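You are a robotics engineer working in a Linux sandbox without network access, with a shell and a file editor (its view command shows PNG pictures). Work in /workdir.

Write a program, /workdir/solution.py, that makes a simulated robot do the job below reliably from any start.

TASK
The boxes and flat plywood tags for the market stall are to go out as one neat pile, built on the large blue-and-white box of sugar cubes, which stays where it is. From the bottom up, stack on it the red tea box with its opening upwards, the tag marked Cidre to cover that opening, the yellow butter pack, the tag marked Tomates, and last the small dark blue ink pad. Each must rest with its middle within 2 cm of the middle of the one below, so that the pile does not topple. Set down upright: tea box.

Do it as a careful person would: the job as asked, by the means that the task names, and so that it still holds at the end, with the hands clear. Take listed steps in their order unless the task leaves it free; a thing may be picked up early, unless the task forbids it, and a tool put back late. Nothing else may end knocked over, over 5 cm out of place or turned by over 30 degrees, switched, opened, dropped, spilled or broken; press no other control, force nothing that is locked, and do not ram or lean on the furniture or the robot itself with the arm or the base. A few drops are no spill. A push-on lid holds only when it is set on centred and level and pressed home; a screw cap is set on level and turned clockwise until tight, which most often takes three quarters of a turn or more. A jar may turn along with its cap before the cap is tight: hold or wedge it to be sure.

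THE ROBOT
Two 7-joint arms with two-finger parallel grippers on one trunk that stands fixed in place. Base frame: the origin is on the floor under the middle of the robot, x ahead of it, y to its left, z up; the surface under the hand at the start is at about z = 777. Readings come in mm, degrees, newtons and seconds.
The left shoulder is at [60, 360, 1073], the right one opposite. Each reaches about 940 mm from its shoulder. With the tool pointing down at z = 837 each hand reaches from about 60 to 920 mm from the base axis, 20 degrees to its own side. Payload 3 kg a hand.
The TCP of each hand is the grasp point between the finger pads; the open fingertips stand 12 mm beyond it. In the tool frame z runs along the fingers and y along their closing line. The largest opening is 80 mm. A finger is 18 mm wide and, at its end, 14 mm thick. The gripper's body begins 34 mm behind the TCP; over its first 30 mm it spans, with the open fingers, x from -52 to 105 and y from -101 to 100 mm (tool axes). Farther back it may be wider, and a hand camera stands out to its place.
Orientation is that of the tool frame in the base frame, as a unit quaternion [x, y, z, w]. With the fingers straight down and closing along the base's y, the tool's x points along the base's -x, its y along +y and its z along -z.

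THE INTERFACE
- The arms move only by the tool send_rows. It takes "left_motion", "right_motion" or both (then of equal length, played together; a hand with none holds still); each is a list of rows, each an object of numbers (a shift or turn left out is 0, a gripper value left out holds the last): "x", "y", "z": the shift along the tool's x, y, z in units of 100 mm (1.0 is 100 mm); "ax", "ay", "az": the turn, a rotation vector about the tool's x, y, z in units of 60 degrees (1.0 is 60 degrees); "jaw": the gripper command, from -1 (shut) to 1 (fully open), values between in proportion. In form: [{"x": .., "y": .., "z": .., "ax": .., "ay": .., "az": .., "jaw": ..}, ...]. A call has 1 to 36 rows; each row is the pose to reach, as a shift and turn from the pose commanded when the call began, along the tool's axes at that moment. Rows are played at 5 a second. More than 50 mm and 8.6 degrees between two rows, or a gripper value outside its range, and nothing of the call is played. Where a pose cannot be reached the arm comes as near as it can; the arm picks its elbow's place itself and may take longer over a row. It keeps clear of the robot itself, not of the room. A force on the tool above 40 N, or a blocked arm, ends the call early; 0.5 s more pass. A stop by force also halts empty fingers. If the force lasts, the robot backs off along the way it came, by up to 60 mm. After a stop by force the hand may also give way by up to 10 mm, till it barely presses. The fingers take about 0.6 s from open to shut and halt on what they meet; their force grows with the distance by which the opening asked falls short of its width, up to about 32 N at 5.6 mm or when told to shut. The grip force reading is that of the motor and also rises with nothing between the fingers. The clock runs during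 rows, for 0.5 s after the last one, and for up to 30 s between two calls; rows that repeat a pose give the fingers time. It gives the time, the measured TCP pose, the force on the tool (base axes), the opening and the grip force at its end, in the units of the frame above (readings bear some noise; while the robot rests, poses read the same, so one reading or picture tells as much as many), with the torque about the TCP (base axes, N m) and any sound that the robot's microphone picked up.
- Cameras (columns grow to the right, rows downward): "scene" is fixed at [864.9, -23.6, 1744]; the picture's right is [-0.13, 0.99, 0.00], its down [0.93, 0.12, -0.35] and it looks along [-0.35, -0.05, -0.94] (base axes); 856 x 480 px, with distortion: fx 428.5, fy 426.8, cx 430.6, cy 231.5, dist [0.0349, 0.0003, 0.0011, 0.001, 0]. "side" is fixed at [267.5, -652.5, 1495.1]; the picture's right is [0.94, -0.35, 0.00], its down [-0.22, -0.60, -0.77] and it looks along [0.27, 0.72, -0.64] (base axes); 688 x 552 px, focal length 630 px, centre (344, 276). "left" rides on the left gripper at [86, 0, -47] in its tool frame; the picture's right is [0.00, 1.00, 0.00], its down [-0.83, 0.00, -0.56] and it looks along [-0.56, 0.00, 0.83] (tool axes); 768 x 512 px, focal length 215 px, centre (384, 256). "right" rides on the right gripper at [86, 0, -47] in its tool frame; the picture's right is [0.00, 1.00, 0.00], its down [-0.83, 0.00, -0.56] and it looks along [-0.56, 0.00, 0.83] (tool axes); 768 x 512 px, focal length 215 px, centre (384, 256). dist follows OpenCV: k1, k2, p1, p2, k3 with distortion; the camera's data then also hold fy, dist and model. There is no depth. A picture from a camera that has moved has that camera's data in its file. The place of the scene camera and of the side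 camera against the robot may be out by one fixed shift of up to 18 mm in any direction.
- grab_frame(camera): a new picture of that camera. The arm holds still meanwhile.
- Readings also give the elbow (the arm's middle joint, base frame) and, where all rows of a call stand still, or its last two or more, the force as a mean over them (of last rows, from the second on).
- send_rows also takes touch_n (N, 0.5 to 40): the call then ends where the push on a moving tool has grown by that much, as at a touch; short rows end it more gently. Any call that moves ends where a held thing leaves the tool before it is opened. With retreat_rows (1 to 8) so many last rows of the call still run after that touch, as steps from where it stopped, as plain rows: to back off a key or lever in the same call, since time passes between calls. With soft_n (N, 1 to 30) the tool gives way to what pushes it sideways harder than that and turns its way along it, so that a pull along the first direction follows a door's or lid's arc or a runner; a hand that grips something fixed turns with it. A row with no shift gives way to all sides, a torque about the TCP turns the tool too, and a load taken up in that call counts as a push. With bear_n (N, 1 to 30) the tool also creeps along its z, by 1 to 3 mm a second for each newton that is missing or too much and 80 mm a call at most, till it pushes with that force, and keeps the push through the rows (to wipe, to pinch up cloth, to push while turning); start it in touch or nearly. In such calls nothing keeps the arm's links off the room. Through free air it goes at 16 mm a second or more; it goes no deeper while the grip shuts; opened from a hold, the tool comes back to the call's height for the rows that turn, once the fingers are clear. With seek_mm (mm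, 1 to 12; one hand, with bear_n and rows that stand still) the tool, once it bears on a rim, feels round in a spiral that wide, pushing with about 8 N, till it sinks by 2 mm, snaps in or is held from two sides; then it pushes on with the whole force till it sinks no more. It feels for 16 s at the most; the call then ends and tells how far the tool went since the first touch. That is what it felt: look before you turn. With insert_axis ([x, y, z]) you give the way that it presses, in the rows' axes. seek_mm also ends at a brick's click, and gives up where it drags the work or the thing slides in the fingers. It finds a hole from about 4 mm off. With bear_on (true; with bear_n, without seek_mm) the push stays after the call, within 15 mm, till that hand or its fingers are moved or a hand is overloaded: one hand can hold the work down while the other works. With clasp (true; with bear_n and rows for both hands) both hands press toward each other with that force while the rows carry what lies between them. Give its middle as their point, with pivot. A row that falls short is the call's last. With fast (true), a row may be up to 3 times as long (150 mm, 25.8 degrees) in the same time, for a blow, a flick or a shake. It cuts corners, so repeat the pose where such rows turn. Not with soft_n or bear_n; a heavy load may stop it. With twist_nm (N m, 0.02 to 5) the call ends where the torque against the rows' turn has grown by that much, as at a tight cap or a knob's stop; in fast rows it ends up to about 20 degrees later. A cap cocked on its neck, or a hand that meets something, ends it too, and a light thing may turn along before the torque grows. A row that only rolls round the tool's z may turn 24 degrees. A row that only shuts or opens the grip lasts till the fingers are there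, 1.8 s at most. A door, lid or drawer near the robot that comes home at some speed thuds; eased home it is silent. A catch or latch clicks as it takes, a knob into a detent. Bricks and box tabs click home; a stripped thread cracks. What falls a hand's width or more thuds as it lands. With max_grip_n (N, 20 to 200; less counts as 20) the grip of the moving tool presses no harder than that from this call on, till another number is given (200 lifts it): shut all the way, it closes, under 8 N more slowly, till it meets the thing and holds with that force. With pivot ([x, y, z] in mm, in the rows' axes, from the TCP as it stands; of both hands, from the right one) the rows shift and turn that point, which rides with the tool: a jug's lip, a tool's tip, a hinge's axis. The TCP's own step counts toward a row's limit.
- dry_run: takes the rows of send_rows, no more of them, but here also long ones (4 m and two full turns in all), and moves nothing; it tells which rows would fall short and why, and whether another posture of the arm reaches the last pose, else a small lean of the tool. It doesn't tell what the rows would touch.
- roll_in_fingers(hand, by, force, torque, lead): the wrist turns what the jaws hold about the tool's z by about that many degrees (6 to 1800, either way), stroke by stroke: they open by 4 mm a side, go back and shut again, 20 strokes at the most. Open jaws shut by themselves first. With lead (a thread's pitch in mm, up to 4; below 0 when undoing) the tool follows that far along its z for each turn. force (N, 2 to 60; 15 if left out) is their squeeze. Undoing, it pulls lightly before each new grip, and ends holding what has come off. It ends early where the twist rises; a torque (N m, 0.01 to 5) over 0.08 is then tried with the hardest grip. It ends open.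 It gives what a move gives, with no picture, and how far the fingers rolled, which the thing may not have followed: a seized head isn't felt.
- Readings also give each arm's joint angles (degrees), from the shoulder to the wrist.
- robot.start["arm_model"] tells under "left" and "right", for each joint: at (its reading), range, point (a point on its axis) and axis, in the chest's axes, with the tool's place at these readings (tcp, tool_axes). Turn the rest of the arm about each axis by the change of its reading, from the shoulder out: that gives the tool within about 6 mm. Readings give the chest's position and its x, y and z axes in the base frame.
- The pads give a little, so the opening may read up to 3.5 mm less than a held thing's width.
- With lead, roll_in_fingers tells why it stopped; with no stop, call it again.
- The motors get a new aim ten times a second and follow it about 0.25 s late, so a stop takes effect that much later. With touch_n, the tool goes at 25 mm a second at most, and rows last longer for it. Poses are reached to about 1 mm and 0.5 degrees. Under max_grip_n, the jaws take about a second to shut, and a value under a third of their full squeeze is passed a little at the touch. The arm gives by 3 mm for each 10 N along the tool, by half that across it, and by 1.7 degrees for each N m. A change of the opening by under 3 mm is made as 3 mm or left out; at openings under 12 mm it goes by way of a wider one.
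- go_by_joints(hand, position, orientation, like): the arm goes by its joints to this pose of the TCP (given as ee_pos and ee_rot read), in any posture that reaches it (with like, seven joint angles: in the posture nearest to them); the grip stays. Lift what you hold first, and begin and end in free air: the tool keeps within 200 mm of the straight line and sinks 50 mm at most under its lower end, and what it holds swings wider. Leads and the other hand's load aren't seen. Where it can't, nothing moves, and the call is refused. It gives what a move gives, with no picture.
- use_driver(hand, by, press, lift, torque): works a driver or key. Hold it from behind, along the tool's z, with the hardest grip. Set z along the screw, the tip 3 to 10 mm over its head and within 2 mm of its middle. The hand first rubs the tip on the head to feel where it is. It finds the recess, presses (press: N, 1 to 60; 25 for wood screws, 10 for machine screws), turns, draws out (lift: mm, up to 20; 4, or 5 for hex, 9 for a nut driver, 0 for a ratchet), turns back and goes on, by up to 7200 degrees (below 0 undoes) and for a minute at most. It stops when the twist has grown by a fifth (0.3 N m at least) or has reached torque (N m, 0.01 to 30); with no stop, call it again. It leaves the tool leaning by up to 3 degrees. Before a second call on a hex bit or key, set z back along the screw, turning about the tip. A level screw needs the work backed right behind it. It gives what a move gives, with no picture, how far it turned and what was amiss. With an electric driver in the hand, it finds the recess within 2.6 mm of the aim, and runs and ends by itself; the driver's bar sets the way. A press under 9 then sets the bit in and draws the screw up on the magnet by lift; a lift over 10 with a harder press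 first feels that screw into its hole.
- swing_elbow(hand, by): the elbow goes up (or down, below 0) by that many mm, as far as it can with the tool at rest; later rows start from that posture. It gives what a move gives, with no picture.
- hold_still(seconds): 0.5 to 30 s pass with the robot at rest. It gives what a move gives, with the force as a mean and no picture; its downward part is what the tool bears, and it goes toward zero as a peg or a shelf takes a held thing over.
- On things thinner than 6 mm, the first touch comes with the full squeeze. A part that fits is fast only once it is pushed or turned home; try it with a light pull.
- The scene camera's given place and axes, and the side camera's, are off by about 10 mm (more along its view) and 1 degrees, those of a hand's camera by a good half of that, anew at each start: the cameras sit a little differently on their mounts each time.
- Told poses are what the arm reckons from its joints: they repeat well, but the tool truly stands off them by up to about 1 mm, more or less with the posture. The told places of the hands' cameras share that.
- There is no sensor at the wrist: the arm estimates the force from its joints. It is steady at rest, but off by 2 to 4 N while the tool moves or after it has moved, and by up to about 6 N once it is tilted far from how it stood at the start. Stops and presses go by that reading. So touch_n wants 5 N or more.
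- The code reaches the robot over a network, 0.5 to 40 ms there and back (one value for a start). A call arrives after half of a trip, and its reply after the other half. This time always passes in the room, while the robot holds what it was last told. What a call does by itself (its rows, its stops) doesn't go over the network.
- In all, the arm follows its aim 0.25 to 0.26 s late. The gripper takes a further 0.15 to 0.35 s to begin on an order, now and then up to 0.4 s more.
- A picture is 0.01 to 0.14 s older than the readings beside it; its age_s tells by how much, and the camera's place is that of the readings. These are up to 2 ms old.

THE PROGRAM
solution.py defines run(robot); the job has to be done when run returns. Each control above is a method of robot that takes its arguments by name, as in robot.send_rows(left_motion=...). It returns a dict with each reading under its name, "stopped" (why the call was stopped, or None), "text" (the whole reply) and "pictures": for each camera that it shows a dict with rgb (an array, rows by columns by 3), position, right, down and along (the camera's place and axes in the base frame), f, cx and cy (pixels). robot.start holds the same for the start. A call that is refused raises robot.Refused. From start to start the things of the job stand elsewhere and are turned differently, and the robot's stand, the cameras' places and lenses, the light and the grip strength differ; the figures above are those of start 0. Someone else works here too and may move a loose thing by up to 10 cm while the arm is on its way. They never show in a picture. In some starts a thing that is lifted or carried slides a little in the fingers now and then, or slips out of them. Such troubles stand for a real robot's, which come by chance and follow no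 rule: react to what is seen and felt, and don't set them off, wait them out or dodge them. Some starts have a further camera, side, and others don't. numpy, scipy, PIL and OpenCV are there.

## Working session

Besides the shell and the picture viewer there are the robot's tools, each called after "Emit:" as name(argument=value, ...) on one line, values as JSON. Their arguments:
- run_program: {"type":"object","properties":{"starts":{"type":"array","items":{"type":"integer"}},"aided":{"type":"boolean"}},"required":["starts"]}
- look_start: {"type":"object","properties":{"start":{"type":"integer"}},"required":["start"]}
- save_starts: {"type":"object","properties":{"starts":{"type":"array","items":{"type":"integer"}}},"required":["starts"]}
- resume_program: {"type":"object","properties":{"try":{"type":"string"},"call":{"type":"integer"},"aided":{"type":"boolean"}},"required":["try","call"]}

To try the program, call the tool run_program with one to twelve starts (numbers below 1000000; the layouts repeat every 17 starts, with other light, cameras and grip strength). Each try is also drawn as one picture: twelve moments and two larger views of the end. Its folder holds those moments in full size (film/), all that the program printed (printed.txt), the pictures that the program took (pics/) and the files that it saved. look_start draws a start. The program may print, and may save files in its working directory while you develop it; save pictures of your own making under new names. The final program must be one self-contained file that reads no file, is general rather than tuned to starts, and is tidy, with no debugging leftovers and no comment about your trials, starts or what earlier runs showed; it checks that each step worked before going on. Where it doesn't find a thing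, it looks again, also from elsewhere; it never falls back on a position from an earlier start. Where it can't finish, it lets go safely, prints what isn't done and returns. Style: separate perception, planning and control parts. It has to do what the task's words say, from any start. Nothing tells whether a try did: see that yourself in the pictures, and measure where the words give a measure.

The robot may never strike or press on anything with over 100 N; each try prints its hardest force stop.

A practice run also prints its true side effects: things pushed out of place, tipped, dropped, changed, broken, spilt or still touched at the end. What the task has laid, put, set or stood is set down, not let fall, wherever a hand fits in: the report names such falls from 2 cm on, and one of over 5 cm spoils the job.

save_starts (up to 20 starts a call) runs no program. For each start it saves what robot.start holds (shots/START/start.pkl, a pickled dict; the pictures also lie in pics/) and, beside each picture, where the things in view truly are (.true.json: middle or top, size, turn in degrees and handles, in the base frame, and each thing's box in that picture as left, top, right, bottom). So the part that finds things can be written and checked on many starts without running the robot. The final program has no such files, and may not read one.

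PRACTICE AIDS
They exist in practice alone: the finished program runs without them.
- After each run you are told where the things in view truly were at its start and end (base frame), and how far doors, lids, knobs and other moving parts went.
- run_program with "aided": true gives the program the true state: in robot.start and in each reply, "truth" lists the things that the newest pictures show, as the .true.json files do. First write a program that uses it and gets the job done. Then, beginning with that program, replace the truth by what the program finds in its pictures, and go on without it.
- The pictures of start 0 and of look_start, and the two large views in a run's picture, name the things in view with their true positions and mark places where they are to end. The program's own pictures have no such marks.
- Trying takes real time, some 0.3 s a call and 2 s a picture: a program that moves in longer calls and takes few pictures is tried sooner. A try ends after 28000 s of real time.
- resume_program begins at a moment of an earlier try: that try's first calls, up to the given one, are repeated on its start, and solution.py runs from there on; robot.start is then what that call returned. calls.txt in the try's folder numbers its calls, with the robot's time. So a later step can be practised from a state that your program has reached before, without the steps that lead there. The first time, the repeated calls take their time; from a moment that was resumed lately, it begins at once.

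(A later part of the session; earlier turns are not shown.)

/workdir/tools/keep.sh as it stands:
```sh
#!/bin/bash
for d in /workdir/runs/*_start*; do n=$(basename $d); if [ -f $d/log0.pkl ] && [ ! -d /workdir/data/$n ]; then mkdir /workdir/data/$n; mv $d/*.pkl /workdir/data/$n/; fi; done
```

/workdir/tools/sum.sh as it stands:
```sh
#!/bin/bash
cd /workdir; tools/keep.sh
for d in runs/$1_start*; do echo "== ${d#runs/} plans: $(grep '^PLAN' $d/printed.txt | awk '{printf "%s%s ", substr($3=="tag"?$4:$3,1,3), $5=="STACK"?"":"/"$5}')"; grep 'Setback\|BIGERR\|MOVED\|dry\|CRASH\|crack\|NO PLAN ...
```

Emit:
run_program(starts=[24,51,52,53,54,55,56,57,59], aided=true)

```text
start 24: the program ran to its end; ended at 307 s after 241 calls; force stops 0; side effects: none; picture: runs/012_start24/film.png
truly, at the start (base frame, mm): tea box middle [875.0, 115.0, 808.0], turned -40.0 degrees; sugar box middle [714.0, -79.0, 796.0], turned -34.0 degrees; plywood crate tag middle [665.0, 168.0, 770.0], turned -40.0 degrees; butter pack middle [700.0, -253.0, 789.0], turned -40.0 degrees; plywood crate tag middle [552.0, 211.0, 770.0], turned -40.0 degrees; ink pad middle [576.0, -132.0, 776.0], turned -40.0 degrees; brown door handle middle [654.0, -615.0, 1041.0], turned to -0.0 degrees (shut 0.0, open 35.0); clothes peg jaw middle [733.0, 262.0, 774.0], turned to -0.0 degrees (shut 0.0, open 17.0); clothes peg jaw middle [731.0, 323.0, 774.0], turned to -0.0 degrees (shut 0.0, open 17.0); clothes peg middle [742.0, 266.0, 774.0], turned -60.0 degrees; clothes peg middle [733.0, 332.0, 774.0], turned -10.0 degrees; ashtray middle [780.0, -369.0, 813.0], turned -40.0 degrees; clothes peg middle [767.0, 221.0, 774.0], turned 35.0 degrees; clothes peg jaw middle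 [772.0, 213.0, 774.0], turned to -0.0 degrees (shut 0.0, open 17.0); clothes peg jaw middle [801.0, 316.0, 774.0], turned to -0.0 degrees (shut 0.0, open 17.0); clothes peg middle [806.0, 323.0, 774.0], turned -30.0 degrees
truly, at the end (base frame, mm): tea box middle [715.0, -79.0, 862.0], turned -35.0 degrees; sugar box middle [714.0, -79.0, 796.0], turned -34.0 degrees; plywood crate tag middle [715.0, -79.0, 902.0], turned -35.0 degrees; butter pack middle [714.0, -77.0, 924.0], turned -36.0 degrees; plywood crate tag middle [715.0, -78.0, 945.0], turned -35.0 degrees; ink pad middle [714.0, -77.0, 953.0], turned -36.0 degrees; brown door handle middle [654.0, -615.0, 1041.0], turned to -0.0 degrees (shut 0.0, open 35.0)
truly, parts that move: brown door handle turns from 0 (shut) to 35 (open) degrees: -0 at the start, -0 to -0 on the way, -0 at the end; clothes peg jaw turns from 0 (shut) to 17 (open) degrees: -0 at the start, -0 to -0 on the way, -0 at the end; clothes peg jaw turns from 0 (shut) to 17 (open) degrees: -0 at the start, -0 to -0 on the way, -0 at the end; clothes peg jaw turns from 0 (shut) to 17 (open) degrees: -0 at the start, -0 to -0 on the way, -0 at the end; clothes peg jaw turns from 0 (shut) to 17 (open) degrees: -0 at the start, -0 to -0 on the way, -0 at the end; clothes peg jaw turns from 0 (shut) to 17 (open) degrees: -0 at the start, -0 to -0 on the way, -0 at the end; brown door turns from 0 (shut) to 92 (open) degrees: 0 at the start, 0 to 0 on the way, 0 at the end

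start 51: the program ran to its end; ended at 1232 s after 1048 calls; force stops 0; side effects: none; picture: runs/012_start51/film.png
truly, at the start (base frame, mm): tea box middle [855.0, 28.0, 816.0], turned -49.0 degrees; sugar box middle [702.0, -85.0, 804.0], turned -50.0 degrees; plywood crate tag middle [413.0, -27.0, 778.0], turned -49.0 degrees; butter pack middle [741.0, -286.0, 797.0], turned -49.0 degrees; plywood crate tag middle [629.0, 158.0, 778.0], turned -49.0 degrees; ink pad middle [399.0, -109.0, 784.0], turned -49.0 degrees; clothes peg jaw middle [737.0, 171.0, 782.0], turned to -0.0 degrees (shut 0.0, open 17.0); clothes peg middle [746.0, 173.0, 782.0], turned -69.0 degrees; clothes peg jaw middle [742.0, 232.0, 782.0], turned to -0.0 degrees (shut 0.0, open 17.0); clothes peg middle [763.0, 126.0, 782.0], turned 26.0 degrees; clothes peg jaw middle [767.0, 117.0, 782.0], turned to -0.0 degrees (shut 0.0, open 17.0); clothes peg middle [746.0, 240.0, 782.0], turned -19.0 degrees; clothes peg jaw middle [811.0, 215.0, 782.0], turned to -0.0 degrees (shut 0.0, open 17.0); clothes peg middle [817.0, 221.0, 782.0], turned -39.0 degrees
truly, at the end (base frame, mm): tea box middle [711.0, -86.0, 870.0], turned -51.0 degrees; sugar box middle [702.0, -85.0, 804.0], turned -50.0 degrees; plywood crate tag middle [714.0, -79.0, 910.0], turned -52.0 degrees; butter pack middle [717.0, -74.0, 931.0], turned -49.0 degrees; plywood crate tag middle [719.0, -74.0, 953.0], turned -49.0 degrees; ink pad middle [718.0, -74.0, 961.0], turned -48.0 degrees; sink light switch middle [738.0, -528.0, 1118.0], turned to -0.0 degrees (shut 0.0, open 50.0); brown door handle middle [581.0, -697.0, 1048.0], turned to -0.0 degrees (shut 0.0, open 35.0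)
truly, parts that move: clothes peg jaw turns from 0 (shut) to 17 (open) degrees: -0 at the start, -0 to -0 on the way, -0 at the end; clothes peg jaw turns from 0 (shut) to 17 (open) degrees: -0 at the start, -0 to -0 on the way, -0 at the end; clothes peg jaw turns from 0 (shut) to 17 (open) degrees: -0 at the start, -0 to -0 on the way, -0 at the end; clothes peg jaw turns from 0 (shut) to 17 (open) degrees: -0 at the start, -0 to -0 on the way, -0 at the end; clothes peg jaw turns from 0 (shut) to 17 (open) degrees: -0 at the start, -0 to -0 on the way, -0 at the end; brown door handle turns from 0 (shut) to 35 (open) degrees: -0 at the start, -0 to -0 on the way, -0 at the end; sink light switch turns from 0 (shut) to 50 (open) degrees: -0 at the start, -0 to -0 on the way, -0 at the end

start 52: the program ran to its end; ended at 248 s after 217 calls; force stops 0; side effects: none; picture: runs/012_start52/film.png
truly, at the start (base frame, mm): tea box middle [769.0, 572.0, 810.0], turned -5.0 degrees; sugar box middle [334.0, 493.0, 798.0], turned -98.0 degrees; plywood crate tag middle [369.0, 183.0, 772.0], turned -5.0 degrees; butter pack middle [754.0, 365.0, 791.0], turned -5.0 degrees; plywood crate tag middle [574.0, 647.0, 772.0], turned -5.0 degrees; ink pad middle [390.0, 100.0, 778.0], turned -5.0 degrees; clothes peg middle [406.0, 766.0, 776.0], turned 25.0 degrees; clothes peg jaw middle [410.0, 757.0, 776.0], turned to -0.0 degrees (shut 0.0, open 17.0); clothes peg jaw middle [447.0, 709.0, 776.0], turned to -0.0 degrees (shut 0.0, open 17.0); clothes peg middle [452.0, 717.0, 776.0], turned -25.0 degrees; sink light switch middle [879.0, 59.0, 1112.0], turned to -0.0 degrees (shut 0.0, open 50.0); clothes peg jaw middle [471.0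, 792.0, 776.0], turned to -0.0 degrees (shut 0.0, open 17.0); clothes peg middle [471.0, 801.0, 776.0], turned 5.0 degrees; clothes peg middle [499.0, 694.0, 776.0], turned 70.0 degrees; clothes peg jaw middle [507.0, 690.0, 776.0], turned to -0.0 degrees (shut 0.0, open 17.0); brown door handle middle [884.0, -172.0, 1043.0], turned to -0.0 degrees (shut 0.0, open 35.0)
truly, at the end (base frame, mm): tea box middle [332.0, 492.0, 864.0], turned -98.0 degrees; sugar box middle [334.0, 493.0, 798.0], turned -98.0 degrees; plywood crate tag middle [332.0, 493.0, 904.0], turned 83.0 degrees; butter pack middle [332.0, 491.0, 926.0], turned 83.0 degrees; plywood crate tag middle [331.0, 492.0, 947.0], turned 83.0 degrees; ink pad middle [331.0, 492.0, 956.0], turned 83.0 degrees; clothes peg middle [406.0, 766.0, 776.0], turned 25.0 degrees; clothes peg jaw middle [410.0, 757.0, 776.0], turned to -0.0 degrees (shut 0.0, open 17.0)
truly, parts that move: clothes peg jaw turns from 0 (shut) to 17 (open) degrees: -0 at the start, -0 to -0 on the way, -0 at the end; clothes peg jaw turns from 0 (shut) to 17 (open) degrees: -0 at the start, -0 to -0 on the way, -0 at the end; sink light switch turns from 0 (shut) to 50 (open) degrees: -0 at the start, -0 to -0 on the way, -0 at the end; clothes peg jaw turns from 0 (shut) to 17 (open) degrees: -0 at the start, -0 to -0 on the way, -0 at the end; clothes peg jaw turns from 0 (shut) to 17 (open) degrees: -0 at the start, -0 to -0 on the way, -0 at the end; brown door handle turns from 0 (shut) to 35 (open) degrees: -0 at the start, -0 to -0 on the way, -0 at the end; clothes peg jaw turns from 0 (shut) to 17 (open) degrees: -0 at the start, -0 to -0 on the way, -0 at the end

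start 53: the program ran to its end; ended at 222 s after 192 calls; force stops 0; side effects: none; picture: runs/012_start53/film.png
truly, at the start (base frame, mm): tea box middle [731.0, 3.0, 808.0], turned -44.0 degrees; sugar box middle [679.0, -147.0, 796.0], turned 124.0 degrees; plywood crate tag middle [448.0, -133.0, 770.0], turned -44.0 degrees; butter pack middle [486.0, -284.0, 789.0], turned -44.0 degrees; plywood crate tag middle [647.0, 138.0, 770.0], turned -44.0 degrees; ink pad middle [356.0, -162.0, 776.0], turned -44.0 degrees; brown door handle middle [650.0, -685.0, 1041.0], turned to -0.0 degrees (shut 0.0, open 35.0); clothes peg jaw middle [730.0, 197.0, 774.0], turned to -0.0 degrees (shut 0.0, open 17.0); clothes peg middle [738.0, 200.0, 774.0], turned -64.0 degrees; clothes peg jaw middle [731.0, 258.0, 774.0], turned to -0.0 degrees (shut 0.0, open 17.0); clothes peg middle [734.0, 266.0, 774.0], turned -14.0 degrees; clothes peg middle [761.0, 153.0, 774.0], turned 31.0 degrees; clothes peg jaw middle [765.0, 145.0, 774.0], turned to -0.0 degrees (shut 0.0, open 17.0); ashtray middle [792.0, -446.0, 813.0], turned -44.0 degrees; clothes peg jaw middle [801.0, 246.0, 774.0], turned to -0.0 degrees (shut 0.0, open 17.0); clothes peg middle [806.0, 253.0, 774.0], turned -34.0 degrees
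truly, at the end (base frame, mm): tea box middle [679.0, -148.0, 862.0], turned -56.0 degrees; sugar box middle [679.0, -147.0, 796.0], turned 124.0 degrees; plywood crate tag middle [680.0, -148.0, 902.0], turned -55.0 degrees; butter pack middle [681.0, -147.0, 924.0], turned -56.0 degrees; plywood crate tag middle [682.0, -147.0, 945.0], turned -54.0 degrees; ink pad middle [683.0, -148.0, 953.0], turned -54.0 degrees; sink light switch middle [793.0, -503.0, 1110.0], turned to -0.0 degrees (shut 0.0, open 50.0); brown door handle middle [650.0, -685.0, 1041.0], turned to -0.0 degrees (shut 0.0, open 35.0)
truly, parts that move: brown door handle turns from 0 (shut) to 35 (open) degrees: -0 at the start, -0 to -0 on the way, -0 at the end; clothes peg jaw turns from 0 (shut) to 17 (open) degrees: -0 at the start, -0 to -0 on the way, -0 at the end; clothes peg jaw turns from 0 (shut) to 17 (open) degrees: -0 at the start, -0 to -0 on the way, -0 at the end; clothes peg jaw turns from 0 (shut) to 17 (open) degrees: -0 at the start, -0 to -0 on the way, -0 at the end; clothes peg jaw turns from 0 (shut) to 17 (open) degrees: -0 at the start, -0 to -0 on the way, -0 at the end; sink light switch turns from 0 (shut) to 50 (open) degrees: -0 at the start, -0 to -0 on the way, -0 at the end

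start 54: the program ran to its end; ended at 213 s after 158 calls; force stops 0; side effects: none; picture: runs/012_start54/film.png
truly, at the start (base frame, mm): tea box middle [801.0, -101.0, 810.0], turned -47.0 degrees; sugar box middle [499.0, -184.0, 798.0], turned 68.0 degrees; plywood crate tag middle [437.0, -42.0, 772.0], turned -47.0 degrees; butter pack middle [636.0, -397.0, 791.0], turned -47.0 degrees; plywood crate tag middle [583.0, -22.0, 772.0], turned -47.0 degrees; ink pad middle [382.0, -298.0, 778.0], turned -47.0 degrees; brown door handle middle [567.0, -761.0, 1043.0], turned to -0.0 degrees (shut 0.0, open 35.0); clothes peg jaw middle [668.0, 29.0, 776.0], turned to -0.0 degrees (shut 0.0, open 17.0); clothes peg jaw middle [672.0, 90.0, 776.0], turned to -0.0 degrees (shut 0.0, open 17.0); clothes peg middle [675.0, 98.0, 776.0], turned -17.0 degrees; clothes peg middle [677.0, 32.0, 776.0], turned -67.0 degrees; clothes peg middle [697.0, -16.0, 776.0], turned 28.0 degrees; clothes peg jaw middle [700.0, -24.0, 776.0], turned to -0.0 degrees (shut 0.0, open 17.0); ashtray middle [720.0, -530.0, 815.0], turned -47.0 degrees; clothes peg jaw middle [741.0, 75.0, 776.0], turned to -0.0 degrees (shut 0.0, open 17.0); clothes peg middle [747.0, 81.0, 776.0], turned -37.0 degrees
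truly, at the end (base frame, mm): tea box middle [501.0, -181.0, 864.0], turned 68.0 degrees; sugar box middle [499.0, -184.0, 798.0], turned 68.0 degrees; plywood crate tag middle [500.0, -182.0, 904.0], turned -111.0 degrees; butter pack middle [500.0, -183.0, 926.0], turned 68.0 degrees; plywood crate tag middle [501.0, -183.0, 947.0], turned -111.0 degrees; ink pad middle [500.0, -184.0, 955.0], turned 69.0 degrees; brown door handle middle [567.0, -761.0, 1043.0], turned to -0.0 degrees (shut 0.0, open 35.0); sink light switch middle [718.0, -587.0, 1112.0], turned to -0.0 degrees (shut 0.0, open 50.0)
truly, parts that move: brown door handle turns from 0 (shut) to 35 (open) degrees: -0 at the start, -0 to -0 on the way, -0 at the end; clothes peg jaw turns from 0 (shut) to 17 (open) degrees: -0 at the start, -0 to -0 on the way, -0 at the end; clothes peg jaw turns from 0 (shut) to 17 (open) degrees: -0 at the start, -0 to -0 on the way, -0 at the end; clothes peg jaw turns from 0 (shut) to 17 (open) degrees: -0 at the start, -0 to -0 on the way, -0 at the end; clothes peg jaw turns from 0 (shut) to 17 (open) degrees: -0 at the start, -0 to -0 on the way, -0 at the end; brown door turns from 0 (shut) to 92 (open) degrees: 0 at the start, 0 to 0 on the way, 0 at the end; clothes peg jaw turns from 0 (shut) to 17 (open) degrees: -0 at the start, -0 to -0 on the way, -0 at the end; sink light switch turns from 0 (shut) to 50 (open) degrees: -0 at the start, -0 to -0 on the way, -0 at the end

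start 55: the program ran to its end; ended at 257 s after 256 calls; force stops 0; side effects: none; picture: runs/012_start55/film.png
truly, at the start (base frame, mm): tea box middle [629.0, 1026.0, 825.0], turned 5.0 degrees; sugar box middle [574.0, 597.0, 813.0], turned 106.0 degrees; plywood crate tag middle [344.0, 479.0, 787.0], turned 5.0 degrees; butter pack middle [474.0, 386.0, 806.0], turned 5.0 degrees; plywood crate tag middle [377.0, 652.0, 787.0], turned 5.0 degrees; ink pad middle [345.0, 382.0, 793.0], turned 5.0 degrees
truly, at the end (base frame, mm): tea box middle [575.0, 596.0, 879.0], turned -74.0 degrees; sugar box middle [574.0, 597.0, 813.0], turned 106.0 degrees; plywood crate tag middle [575.0, 599.0, 919.0], turned 106.0 degrees; butter pack middle [575.0, 597.0, 941.0], turned 105.0 degrees; plywood crate tag middle [575.0, 596.0, 962.0], turned -74.0 degrees; ink pad middle [575.0, 596.0, 970.0], turned 106.0 degrees; clothes peg jaw middle [345.0, 884.0, 791.0], turned to -0.0 degrees (shut 0.0, open 17.0); clothes peg middle [341.0, 892.0, 791.0], turned 35.0 degrees; clothes peg jaw middle [390.0, 843.0, 791.0], turned to -0.0 degrees (shut 0.0, open 17.0); clothes peg middle [393.0, 852.0, 791.0], turned -15.0 degrees
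truly, parts that move: sink light switch turns from 0 (shut) to 50 (open) degrees: -0 at the start, -0 to -0 on the way, -0 at the end; clothes peg jaw turns from 0 (shut) to 17 (open) degrees: -0 at the start, -0 to -0 on the way, -0 at the end; clothes peg jaw turns from 0 (shut) to 17 (open) degrees: -0 at the start, -0 to -0 on the way, -0 at the end; clothes peg jaw turns from 0 (shut) to 17 (open) degrees: -0 at the start, -0 to -0 on the way, -0 at the end; clothes peg jaw turns from 0 (shut) to 17 (open) degrees: -0 at the start, -0 to -0 on the way, -0 at the end; clothes peg jaw turns from 0 (shut) to 17 (open) degrees: -0 at the start, -0 to -0 on the way, -0 at the end; brown door handle turns from 0 (shut) to 35 (open) degrees: -0 at the start, -0 to -0 on the way, -0 at the end

start 56: the program ran to its end; ended at 202 s after 156 calls; force stops 0; side effects: none; picture: runs/012_start56/film.png
truly, at the start (base frame, mm): tea box middle [880.0, -11.0, 823.0], turned -46.0 degrees; sugar box middle [703.0, -43.0, 811.0], turned -15.0 degrees; plywood crate tag middle [464.0, -10.0, 786.0], turned -46.0 degrees; butter pack middle [473.0, -276.0, 804.0], turned -46.0 degrees; plywood crate tag middle [533.0, 32.0, 786.0], turned -46.0 degrees; ink pad middle [466.0, -130.0, 791.0], turned -46.0 degrees; sink light switch middle [733.0, -484.0, 1125.0], turned to -0.0 degrees (shut 0.0, open 50.0); ashtray middle [734.0, -427.0, 828.0], turned -46.0 degrees; brown door handle middle [583.0, -660.0, 1056.0], turned to -0.0 degrees (shut 0.0, open 35.0); clothes peg jaw middle [706.0, 208.0, 789.0], turned to -0.0 degrees (shut 0.0, open 17.0); clothes peg middle [715.0, 211.0, 789.0], turned -66.0 degrees; clothes peg middle [735.0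, 163.0, 789.0], turned 29.0 degrees; clothes peg jaw middle [739.0, 155.0, 789.0], turned to -0.0 degrees (shut 0.0, open 17.0); date stamp middle [817.0, -154.0, 820.0], turned -46.0 degrees; clothes peg jaw middle [709.0, 269.0, 789.0], turned to -0.0 degrees (shut 0.0, open 17.0); clothes peg middle [713.0, 277.0, 789.0], turned -16.0 degrees
truly, at the end (base frame, mm): tea box middle [705.0, -43.0, 877.0], turned -15.0 degrees; sugar box middle [703.0, -43.0, 811.0], turned -15.0 degrees; plywood crate tag middle [704.0, -43.0, 918.0], turned -14.0 degrees; butter pack middle [703.0, -43.0, 939.0], turned -15.0 degrees; plywood crate tag middle [703.0, -42.0, 960.0], turned -13.0 degrees; ink pad middle [702.0, -42.0, 969.0], turned -14.0 degrees; brown door handle middle [583.0, -660.0, 1056.0], turned to -0.0 degrees (shut 0.0, open 35.0); sink light switch middle [733.0, -484.0, 1125.0], turned to -0.0 degrees (shut 0.0, open 50.0); brown door middle [361.0, -875.0, 1017.0], turned to 0.0 degrees (shut 0.0, open 92.0)
truly, parts that move: sink light switch turns from 0 (shut) to 50 (open) degrees: -0 at the start, -0 to -0 on the way, -0 at the end; brown door handle turns from 0 (shut) to 35 (open) degrees: -0 at the start, -0 to -0 on the way, -0 at the end; clothes peg jaw turns from 0 (shut) to 17 (open) degrees: -0 at the start, -0 to -0 on the way, -0 at the end; clothes peg jaw turns from 0 (shut) to 17 (open) degrees: -0 at the start, -0 to -0 on the way, -0 at the end; clothes peg jaw turns from 0 (shut) to 17 (open) degrees: -0 at the start, -0 to -0 on the way, -0 at the end; clothes peg jaw turns from 0 (shut) to 17 (open) degrees: -0 at the start, -0 to -0 on the way, -0 at the end; brown door turns from 0 (shut) to 92 (open) degrees: 0 at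 the start, 0 to 0 on the way, 0 at the end; clothes peg jaw turns from 0 (shut) to 17 (open) degrees: -0 at the start, -0 to -0 on the way, -0 at the end

start 57: the program ran to its end; ended at 265 s after 209 calls; force stops 0; side effects: none; picture: runs/012_start57/film.png
truly, at the start (base frame, mm): tea box middle [740.0, 121.0, 810.0], turned -42.0 degrees; sugar box middle [789.0, -92.0, 798.0], turned -130.0 degrees; plywood crate tag middle [570.0, -2.0, 773.0], turned -42.0 degrees; butter pack middle [664.0, -156.0, 791.0], turned -42.0 degrees; plywood crate tag middle [627.0, 77.0, 773.0], turned -42.0 degrees; ink pad middle [534.0, -58.0, 778.0], turned -42.0 degrees; sink light switch middle [883.0, -406.0, 1112.0], turned to -0.0 degrees (shut 0.0, open 50.0); ashtray middle [880.0, -349.0, 815.0], turned -42.0 degrees; brown door handle middle [746.0, -592.0, 1043.0], turned to -0.0 degrees (shut 0.0, open 35.0); clothes peg jaw middle [787.0, 303.0, 776.0], turned to -0.0 degrees (shut 0.0, open 17.0); clothes peg middle [795.0, 306.0, 776.0], turned -62.0 degrees; clothes peg middle [818.0, 261.0, 776.0], turned 33.0 degrees; clothes peg jaw middle [823.0, 253.0, 776.0], turned to -0.0 degrees (shut 0.0, open 17.0); date stamp middle [922.0, -50.0, 807.0], turned -42.0 degrees; clothes peg jaw middle [786.0, 364.0, 776.0], turned to -0.0 degrees (shut 0.0, open 17.0); clothes peg middle [789.0, 372.0, 776.0], turned -12.0 degrees
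truly, at the end (base frame, mm): tea box middle [789.0, -93.0, 864.0], turned -11.0 degrees; sugar box middle [789.0, -92.0, 798.0], turned -130.0 degrees; plywood crate tag middle [790.0, -92.0, 904.0], turned -10.0 degrees; butter pack middle [789.0, -92.0, 926.0], turned -10.0 degrees; plywood crate tag middle [790.0, -91.0, 947.0], turned -10.0 degrees; ink pad middle [791.0, -93.0, 956.0], turned -10.0 degrees; brown door handle middle [746.0, -592.0, 1043.0], turned to -0.0 degrees (shut 0.0, open 35.0)
truly, parts that move: sink light switch turns from 0 (shut) to 50 (open) degrees: -0 at the start, -0 to -0 on the way, -0 at the end; brown door handle turns from 0 (shut) to 35 (open) degrees: -0 at the start, -0 to -0 on the way, -0 at the end; clothes peg jaw turns from 0 (shut) to 17 (open) degrees: -0 at the start, -0 to -0 on the way, -0 at the end; clothes peg jaw turns from 0 (shut) to 17 (open) degrees: -0 at the start, -0 to -0 on the way, -0 at the end; clothes peg jaw turns from 0 (shut) to 17 (open) degrees: -0 at the start, -0 to -0 on the way, -0 at the end; clothes peg jaw turns from 0 (shut) to 17 (open) degrees: -0 at the start, -0 to -0 on the way, -0 at the end; clothes peg jaw turns from 0 (shut) to 17 (open) degrees: -0 at the start, -0 to -0 on the way, -0 at the end

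start 59: the program ran to its end; ended at 157 s after 127 calls; force stops 0; side effects: none; picture: runs/012_start59/film.png
truly, at the start (base frame, mm): tea box middle [830.0, -184.0, 809.0], turned -45.0 degrees; sugar box middle [613.0, -199.0, 797.0], turned 41.0 degrees; plywood crate tag middle [592.0, 34.0, 771.0], turned -45.0 degrees; butter pack middle [504.0, -421.0, 790.0], turned -45.0 degrees; plywood crate tag middle [524.0, -86.0, 771.0], turned -45.0 degrees; ink pad middle [301.0, -99.0, 777.0], turned -45.0 degrees; clothes peg jaw middle [660.0, 107.0, 775.0], turned to -0.0 degrees (shut 0.0, open 17.0); clothes peg middle [690.0, 63.0, 775.0], turned 30.0 degrees; clothes peg jaw middle [694.0, 55.0, 775.0], turned to -0.0 degrees (shut 0.0, open 17.0); clothes peg middle [668.0, 110.0, 775.0], turned -65.0 degrees; clothes peg jaw middle [662.0, 168.0, 775.0], turned to -0.0 degrees (shut 0.0, open 17.0); clothes peg middle [665.0, 176.0, 775.0], turned -15.0 degrees; clothes peg jaw middle [732.0, 155.0, 775.0], turned to -0.0 degrees (shut 0.0, open 17.0); clothes peg middle [737.0, 162.0, 775.0], turned -35.0 degrees; sink light switch middle [696.0, -538.0, 1111.0], turned to -0.0 degrees (shut 0.0, open 50.0); brown door handle middle [550.0, -717.0, 1041.0], turned to -0.0 degrees (shut 0.0, open 35.0)
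truly, at the end (base frame, mm): tea box middle [617.0, -195.0, 863.0], turned 41.0 degrees; sugar box middle [613.0, -199.0, 797.0], turned 41.0 degrees; plywood crate tag middle [617.0, -195.0, 903.0], turned 42.0 degrees; butter pack middle [615.0, -195.0, 924.0], turned 42.0 degrees; plywood crate tag middle [616.0, -193.0, 946.0], turned 43.0 degrees; ink pad middle [615.0, -194.0, 954.0], turned -137.0 degrees; brown door handle middle [550.0, -717.0, 1041.0], turned to -0.0 degrees (shut 0.0, open 35.0); sink light switch middle [696.0, -538.0, 1111.0], turned to -0.0 degrees (shut 0.0, open 50.0); brown door middle [331.0, -935.0, 1003.0], turned to 0.0 degrees (shut 0.0, open 92.0)
truly, parts that move: clothes peg jaw turns from 0 (shut) to 17 (open) degrees: -0 at the start, -0 to -0 on the way, -0 at the end; clothes peg jaw turns from 0 (shut) to 17 (open) degrees: -0 at the start, -0 to -0 on the way, -0 at the end; clothes peg jaw turns from 0 (shut) to 17 (open) degrees: -0 at the start, -0 to -0 on the way, -0 at the end; clothes peg jaw turns from 0 (shut) to 17 (open) degrees: -0 at the start, -0 to -0 on the way, -0 at the end; sink light switch turns from 0 (shut) to 50 (open) degrees: -0 at the start, -0 to -0 on the way, -0 at the end; brown door handle turns from 0 (shut) to 35 (open) degrees: -0 at the start, -0 to -0 on the way, -0 at the end; clothes peg jaw turns from 0 (shut) to 17 (open) degrees: -0 at the start, -0 to -0 on the way, -0 at the end; brown door turns from 0 (shut) to 92 (open) degrees: 0 at the start, 0 to 0 on the way, 0 at the end
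```

```bash
cd /workdir && tools/sum.sh 012
```

```text
== 012_start24 plans: ink/REMOVE ink/REMOVE tea Cid but but Tom Tom ink 
SB ink pad: the ink pad does not show where it should be
SB butter pack:  5 (right hand): the held thing left the tool
SB tag Tomates:  6 (right hand): the held thing left the tool
== 012_start51 plans: tea tea Cid but Tom Tom Tom/REMOVE Tom/REMOVE Tom/REMOVE Tom/REMOVE Tom/REMOVE Tom/REMOVE Tom/REMOVE Tom/REMOVE Tom/REMOVE Tom/REMOVE Tom/REMOVE Tom/REMOVE Tom/REMOVE Tom/REMOVE Tom/REMOVE Tom/REMOVE Tom/REMOVE Tom/REMOVE Tom/REMOVE Tom/REMOVE Tom/REMOVE Tom/REMOVE Tom/REMOVE Tom/REMOVE Tom/REMOVE Tom/REMOVE Tom/REMOVE Tom/REMOVE Tom/REMOVE Tom/REMOVE Tom/REMOVE Tom ink 
SB tea box:  3 (left hand): the held thing left the tool
SB tag Tomates:  2 (right hand): the held thing left the tool
SB tag Tomates:  12 (right hand): the held thing left the tool
  FIND #176 tag Tomates 5 views sup 0.42 ov 0.53 merit 0.79 at [797. 191. 810.] yaw 62 tilt 33 err [-292.8   64.2  -25.3] -3.2 ttilt 73 BIGE
SB tag Tomates: the tag Tomates does not show where it should be
SB tag Tomates: there is nothing between the fingers
  TRACK #245 tag Tomates 1 sup 0.90 ov 0.58 merit 1.30 gap 22.4 31.2 at [621. -41. 856.] yaw 57 tilt 65 err [-7.7  3.5 20.8] -8.4 ttilt 73 B
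SB tag Tomates: there is nothing between the fingers
SB tag Tomates: there is nothing between the fingers
SB tag Tomates: there is nothing between the fingers
  TRACK #320 tag Tomates 1 sup 0.90 ov 0.62 merit 1.33 gap 10.5 10.7 at [609. -38. 836.] yaw 79 tilt 64 err [-5.9 -9.3  0.6] 13.5 ttilt 73 B
SB tag Tomates: there is nothing between the fingers
== 012_start52 plans: ink/PUSH tea tea tea tea Cid but but Tom ink 
SB tea box: the hand met something on its way down
SB tea box: the hand met something on its way down
SB tea box: the hand met something on its way down
  !! MOVED butter pack [754.0, 365.0, 791.0] -> [793.0, 416.0, 791.0] reach_for/attempt/run/run
SB butter pack: the butter pack does not show where it should be
== 012_start53 plans: tea Cid Cid but Tom Tom ink 
SB tag Cidre:  2 (right hand): the held thing left the tool
SB tag Tomates:  3 (right hand): the held thing left the tool
== 012_start54 plans: ink/PUSH tea Cid but Tom ink 
SB ink pad: the ink pad does not show where it should be
== 012_start55 plans: tea/REMOVE tea Cid but but Tom ink 
  FIND #32 tea box 10 views sup 0.17 ov 0.22 merit 0.32 at [402. 821. 825.] yaw 110 tilt 0 err [-244.1 -184.    -0.1] -75.3 ttilt 0 BIGERR [
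  TRACK #75 tea box held sup 0.19 ov 0.41 merit 0.48 gap 6.0 2.1 at [ 623. 1027.  870.] yaw 5 tilt 2 err [ 2.6  0.8 16.8] 0.2 ttilt 27 BIGER
  TRACK #77 tea box held sup 0.42 ov 0.53 merit 0.79 gap 5.9 3.5 at [575. 879. 862.] yaw 5 tilt 3 err [ 2.2 -0.7 11.5] -2.3 ttilt 24 BIGERR
  dry left hand would fall short: row 9, 10 (row 9: joint 2, 7 at its end (1 is at the shoulder); short by 5.0 mm and 26.0 degrees; another 
  dry left hand would fall short: row 10, 11 (row 10: joint 2, 7 at its end (1 is at the shoulder); short by 6.0 mm and 25.0 degrees; anothe
  dry left hand would fall short: row 9, 10 (row 9: joint 2, 7 at its end (1 is at the shoulder); short by 6.0 mm and 26.0 degrees; another 
  dry left hand would fall short: row 9, 10 (row 9: joint 2, 7 at its end (1 is at the shoulder); short by 5.0 mm and 25.0 degrees; another 
  dry left hand would fall short: row 9, 10 (row 9: joint 2, 7 at its end (1 is at the shoulder); short by 6.0 mm and 25.0 degrees; another 
  dry left hand would fall short: row 10, 11 (row 10: joint 2, 7 at its end (1 is at the shoulder); short by 5.0 mm and 24.0 degrees; anothe
  dry left hand would fall short: row 9, 10 (row 9: joint 2, 7 at its end (1 is at the shoulder); short by 6.0 mm and 26.0 degrees; another 
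  dry left hand would fall short: row 10, 11 (row 10: joint 2, 7 at its end (1 is at the shoulder); short by 5.0 mm and 24.0 degrees; anothe
  dry left hand would fall short: row 9, 10 (row 9: joint 2, 7 at its end (1 is at the shoulder); short by 6.0 mm and 27.0 degrees; another 
== 012_start56 plans: Cid/PUSH tea/REMOVE tea Cid but Tom ink 
  TRACK #56 tea box held sup 0.19 ov 0.48 merit 0.53 gap 4.2 2.9 at [875.  -6. 866.] yaw 134 tilt 3 err [ 2.1  0.  14.9] 0.3 ttilt 27 BIGERR
  TRACK #58 tea box held sup 0.43 ov 0.68 merit 0.90 gap 1.9 10.7 at [ 704. -211.  861.] yaw 133 tilt 11 err [ 5.2  0.4 12.1] 0.2 ttilt 24 B
== 012_start57 plans: ink/PUSH but/REMOVE tea Cid but Tom ink ink ink 
SB ink pad: the ink pad does not show where it should be
SB ink pad: the tag Tomates does not show where it should be
== 012_start59 plans: tea Cid but Tom ink 
```

```bash
cd /workdir && ls && wc -l src/* && cat tools/build.sh tools/sum.sh tools/ed.py
```

```text
data
final.py
pics
runs
shots
solution.py
src
src_bak1
start0
tools
viz
  232 src/00_head.py
  204 src/10_see.py
  444 src/15_find.py
  459 src/20_plan.py
  149 src/30_arm.py
   27 src/35_spy.py
  131 src/40_aided1.py
  105 src/40_aided2.py
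  219 src/40_job.py
   70 src/50_spy.py
 2040 total
#!/bin/bash
cd /workdir; cat src/00_head.py src/10_see.py <(echo) src/15_find.py src/20_plan.py src/30_arm.py src/40_job.py > final.py
if [ "$1" = dev ]; then cat final.py src/50_spy.py > solution.py; else cp final.py solution.py; fi
python3 -c "import solution" && wc -l solution.py; awk 'length>120{print "long line",FNR,length}' final.py
#!/bin/bash
cd /workdir; tools/keep.sh
for d in runs/$1_start*; do echo "== ${d#runs/} plans: $(grep '^PLAN' $d/printed.txt | awk '{printf "%s%s ", substr($3=="tag"?$4:$3,1,3), $5=="STACK"?"":"/"$5}')"; grep 'Setback\|BIGERR\|MOVED\|dry\|CRASH\|crack\|NO PLAN\|Not stacked\|Stopping\|not found' $d/printed.txt | sed 's/; the commanded.*//; s/stopped in row//; s/Setback with the/SB/' | cut -c1-140 | head -${2:-12}; done
H,S,F,P,A,J,SPY=['/workdir/src/'+n for n in('00_head.py','10_see.py','15_find.py','20_plan.py','30_arm.py','40_job.py','50_spy.py')]
def sub(f,a,b):
    s=open(f).read(); assert s.count(a)==1,(f,s.count(a),a); open(f,'w').write(s.replace(a,b))
def between(f,a,z,b):
    s=open(f).read(); assert s.count(a)==1,(f,s.count(a),a); i=s.index(a); j=s.index(z,i+1) if z else len(s); open(f,'w').write(s[:i]+b+s[j:])
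```

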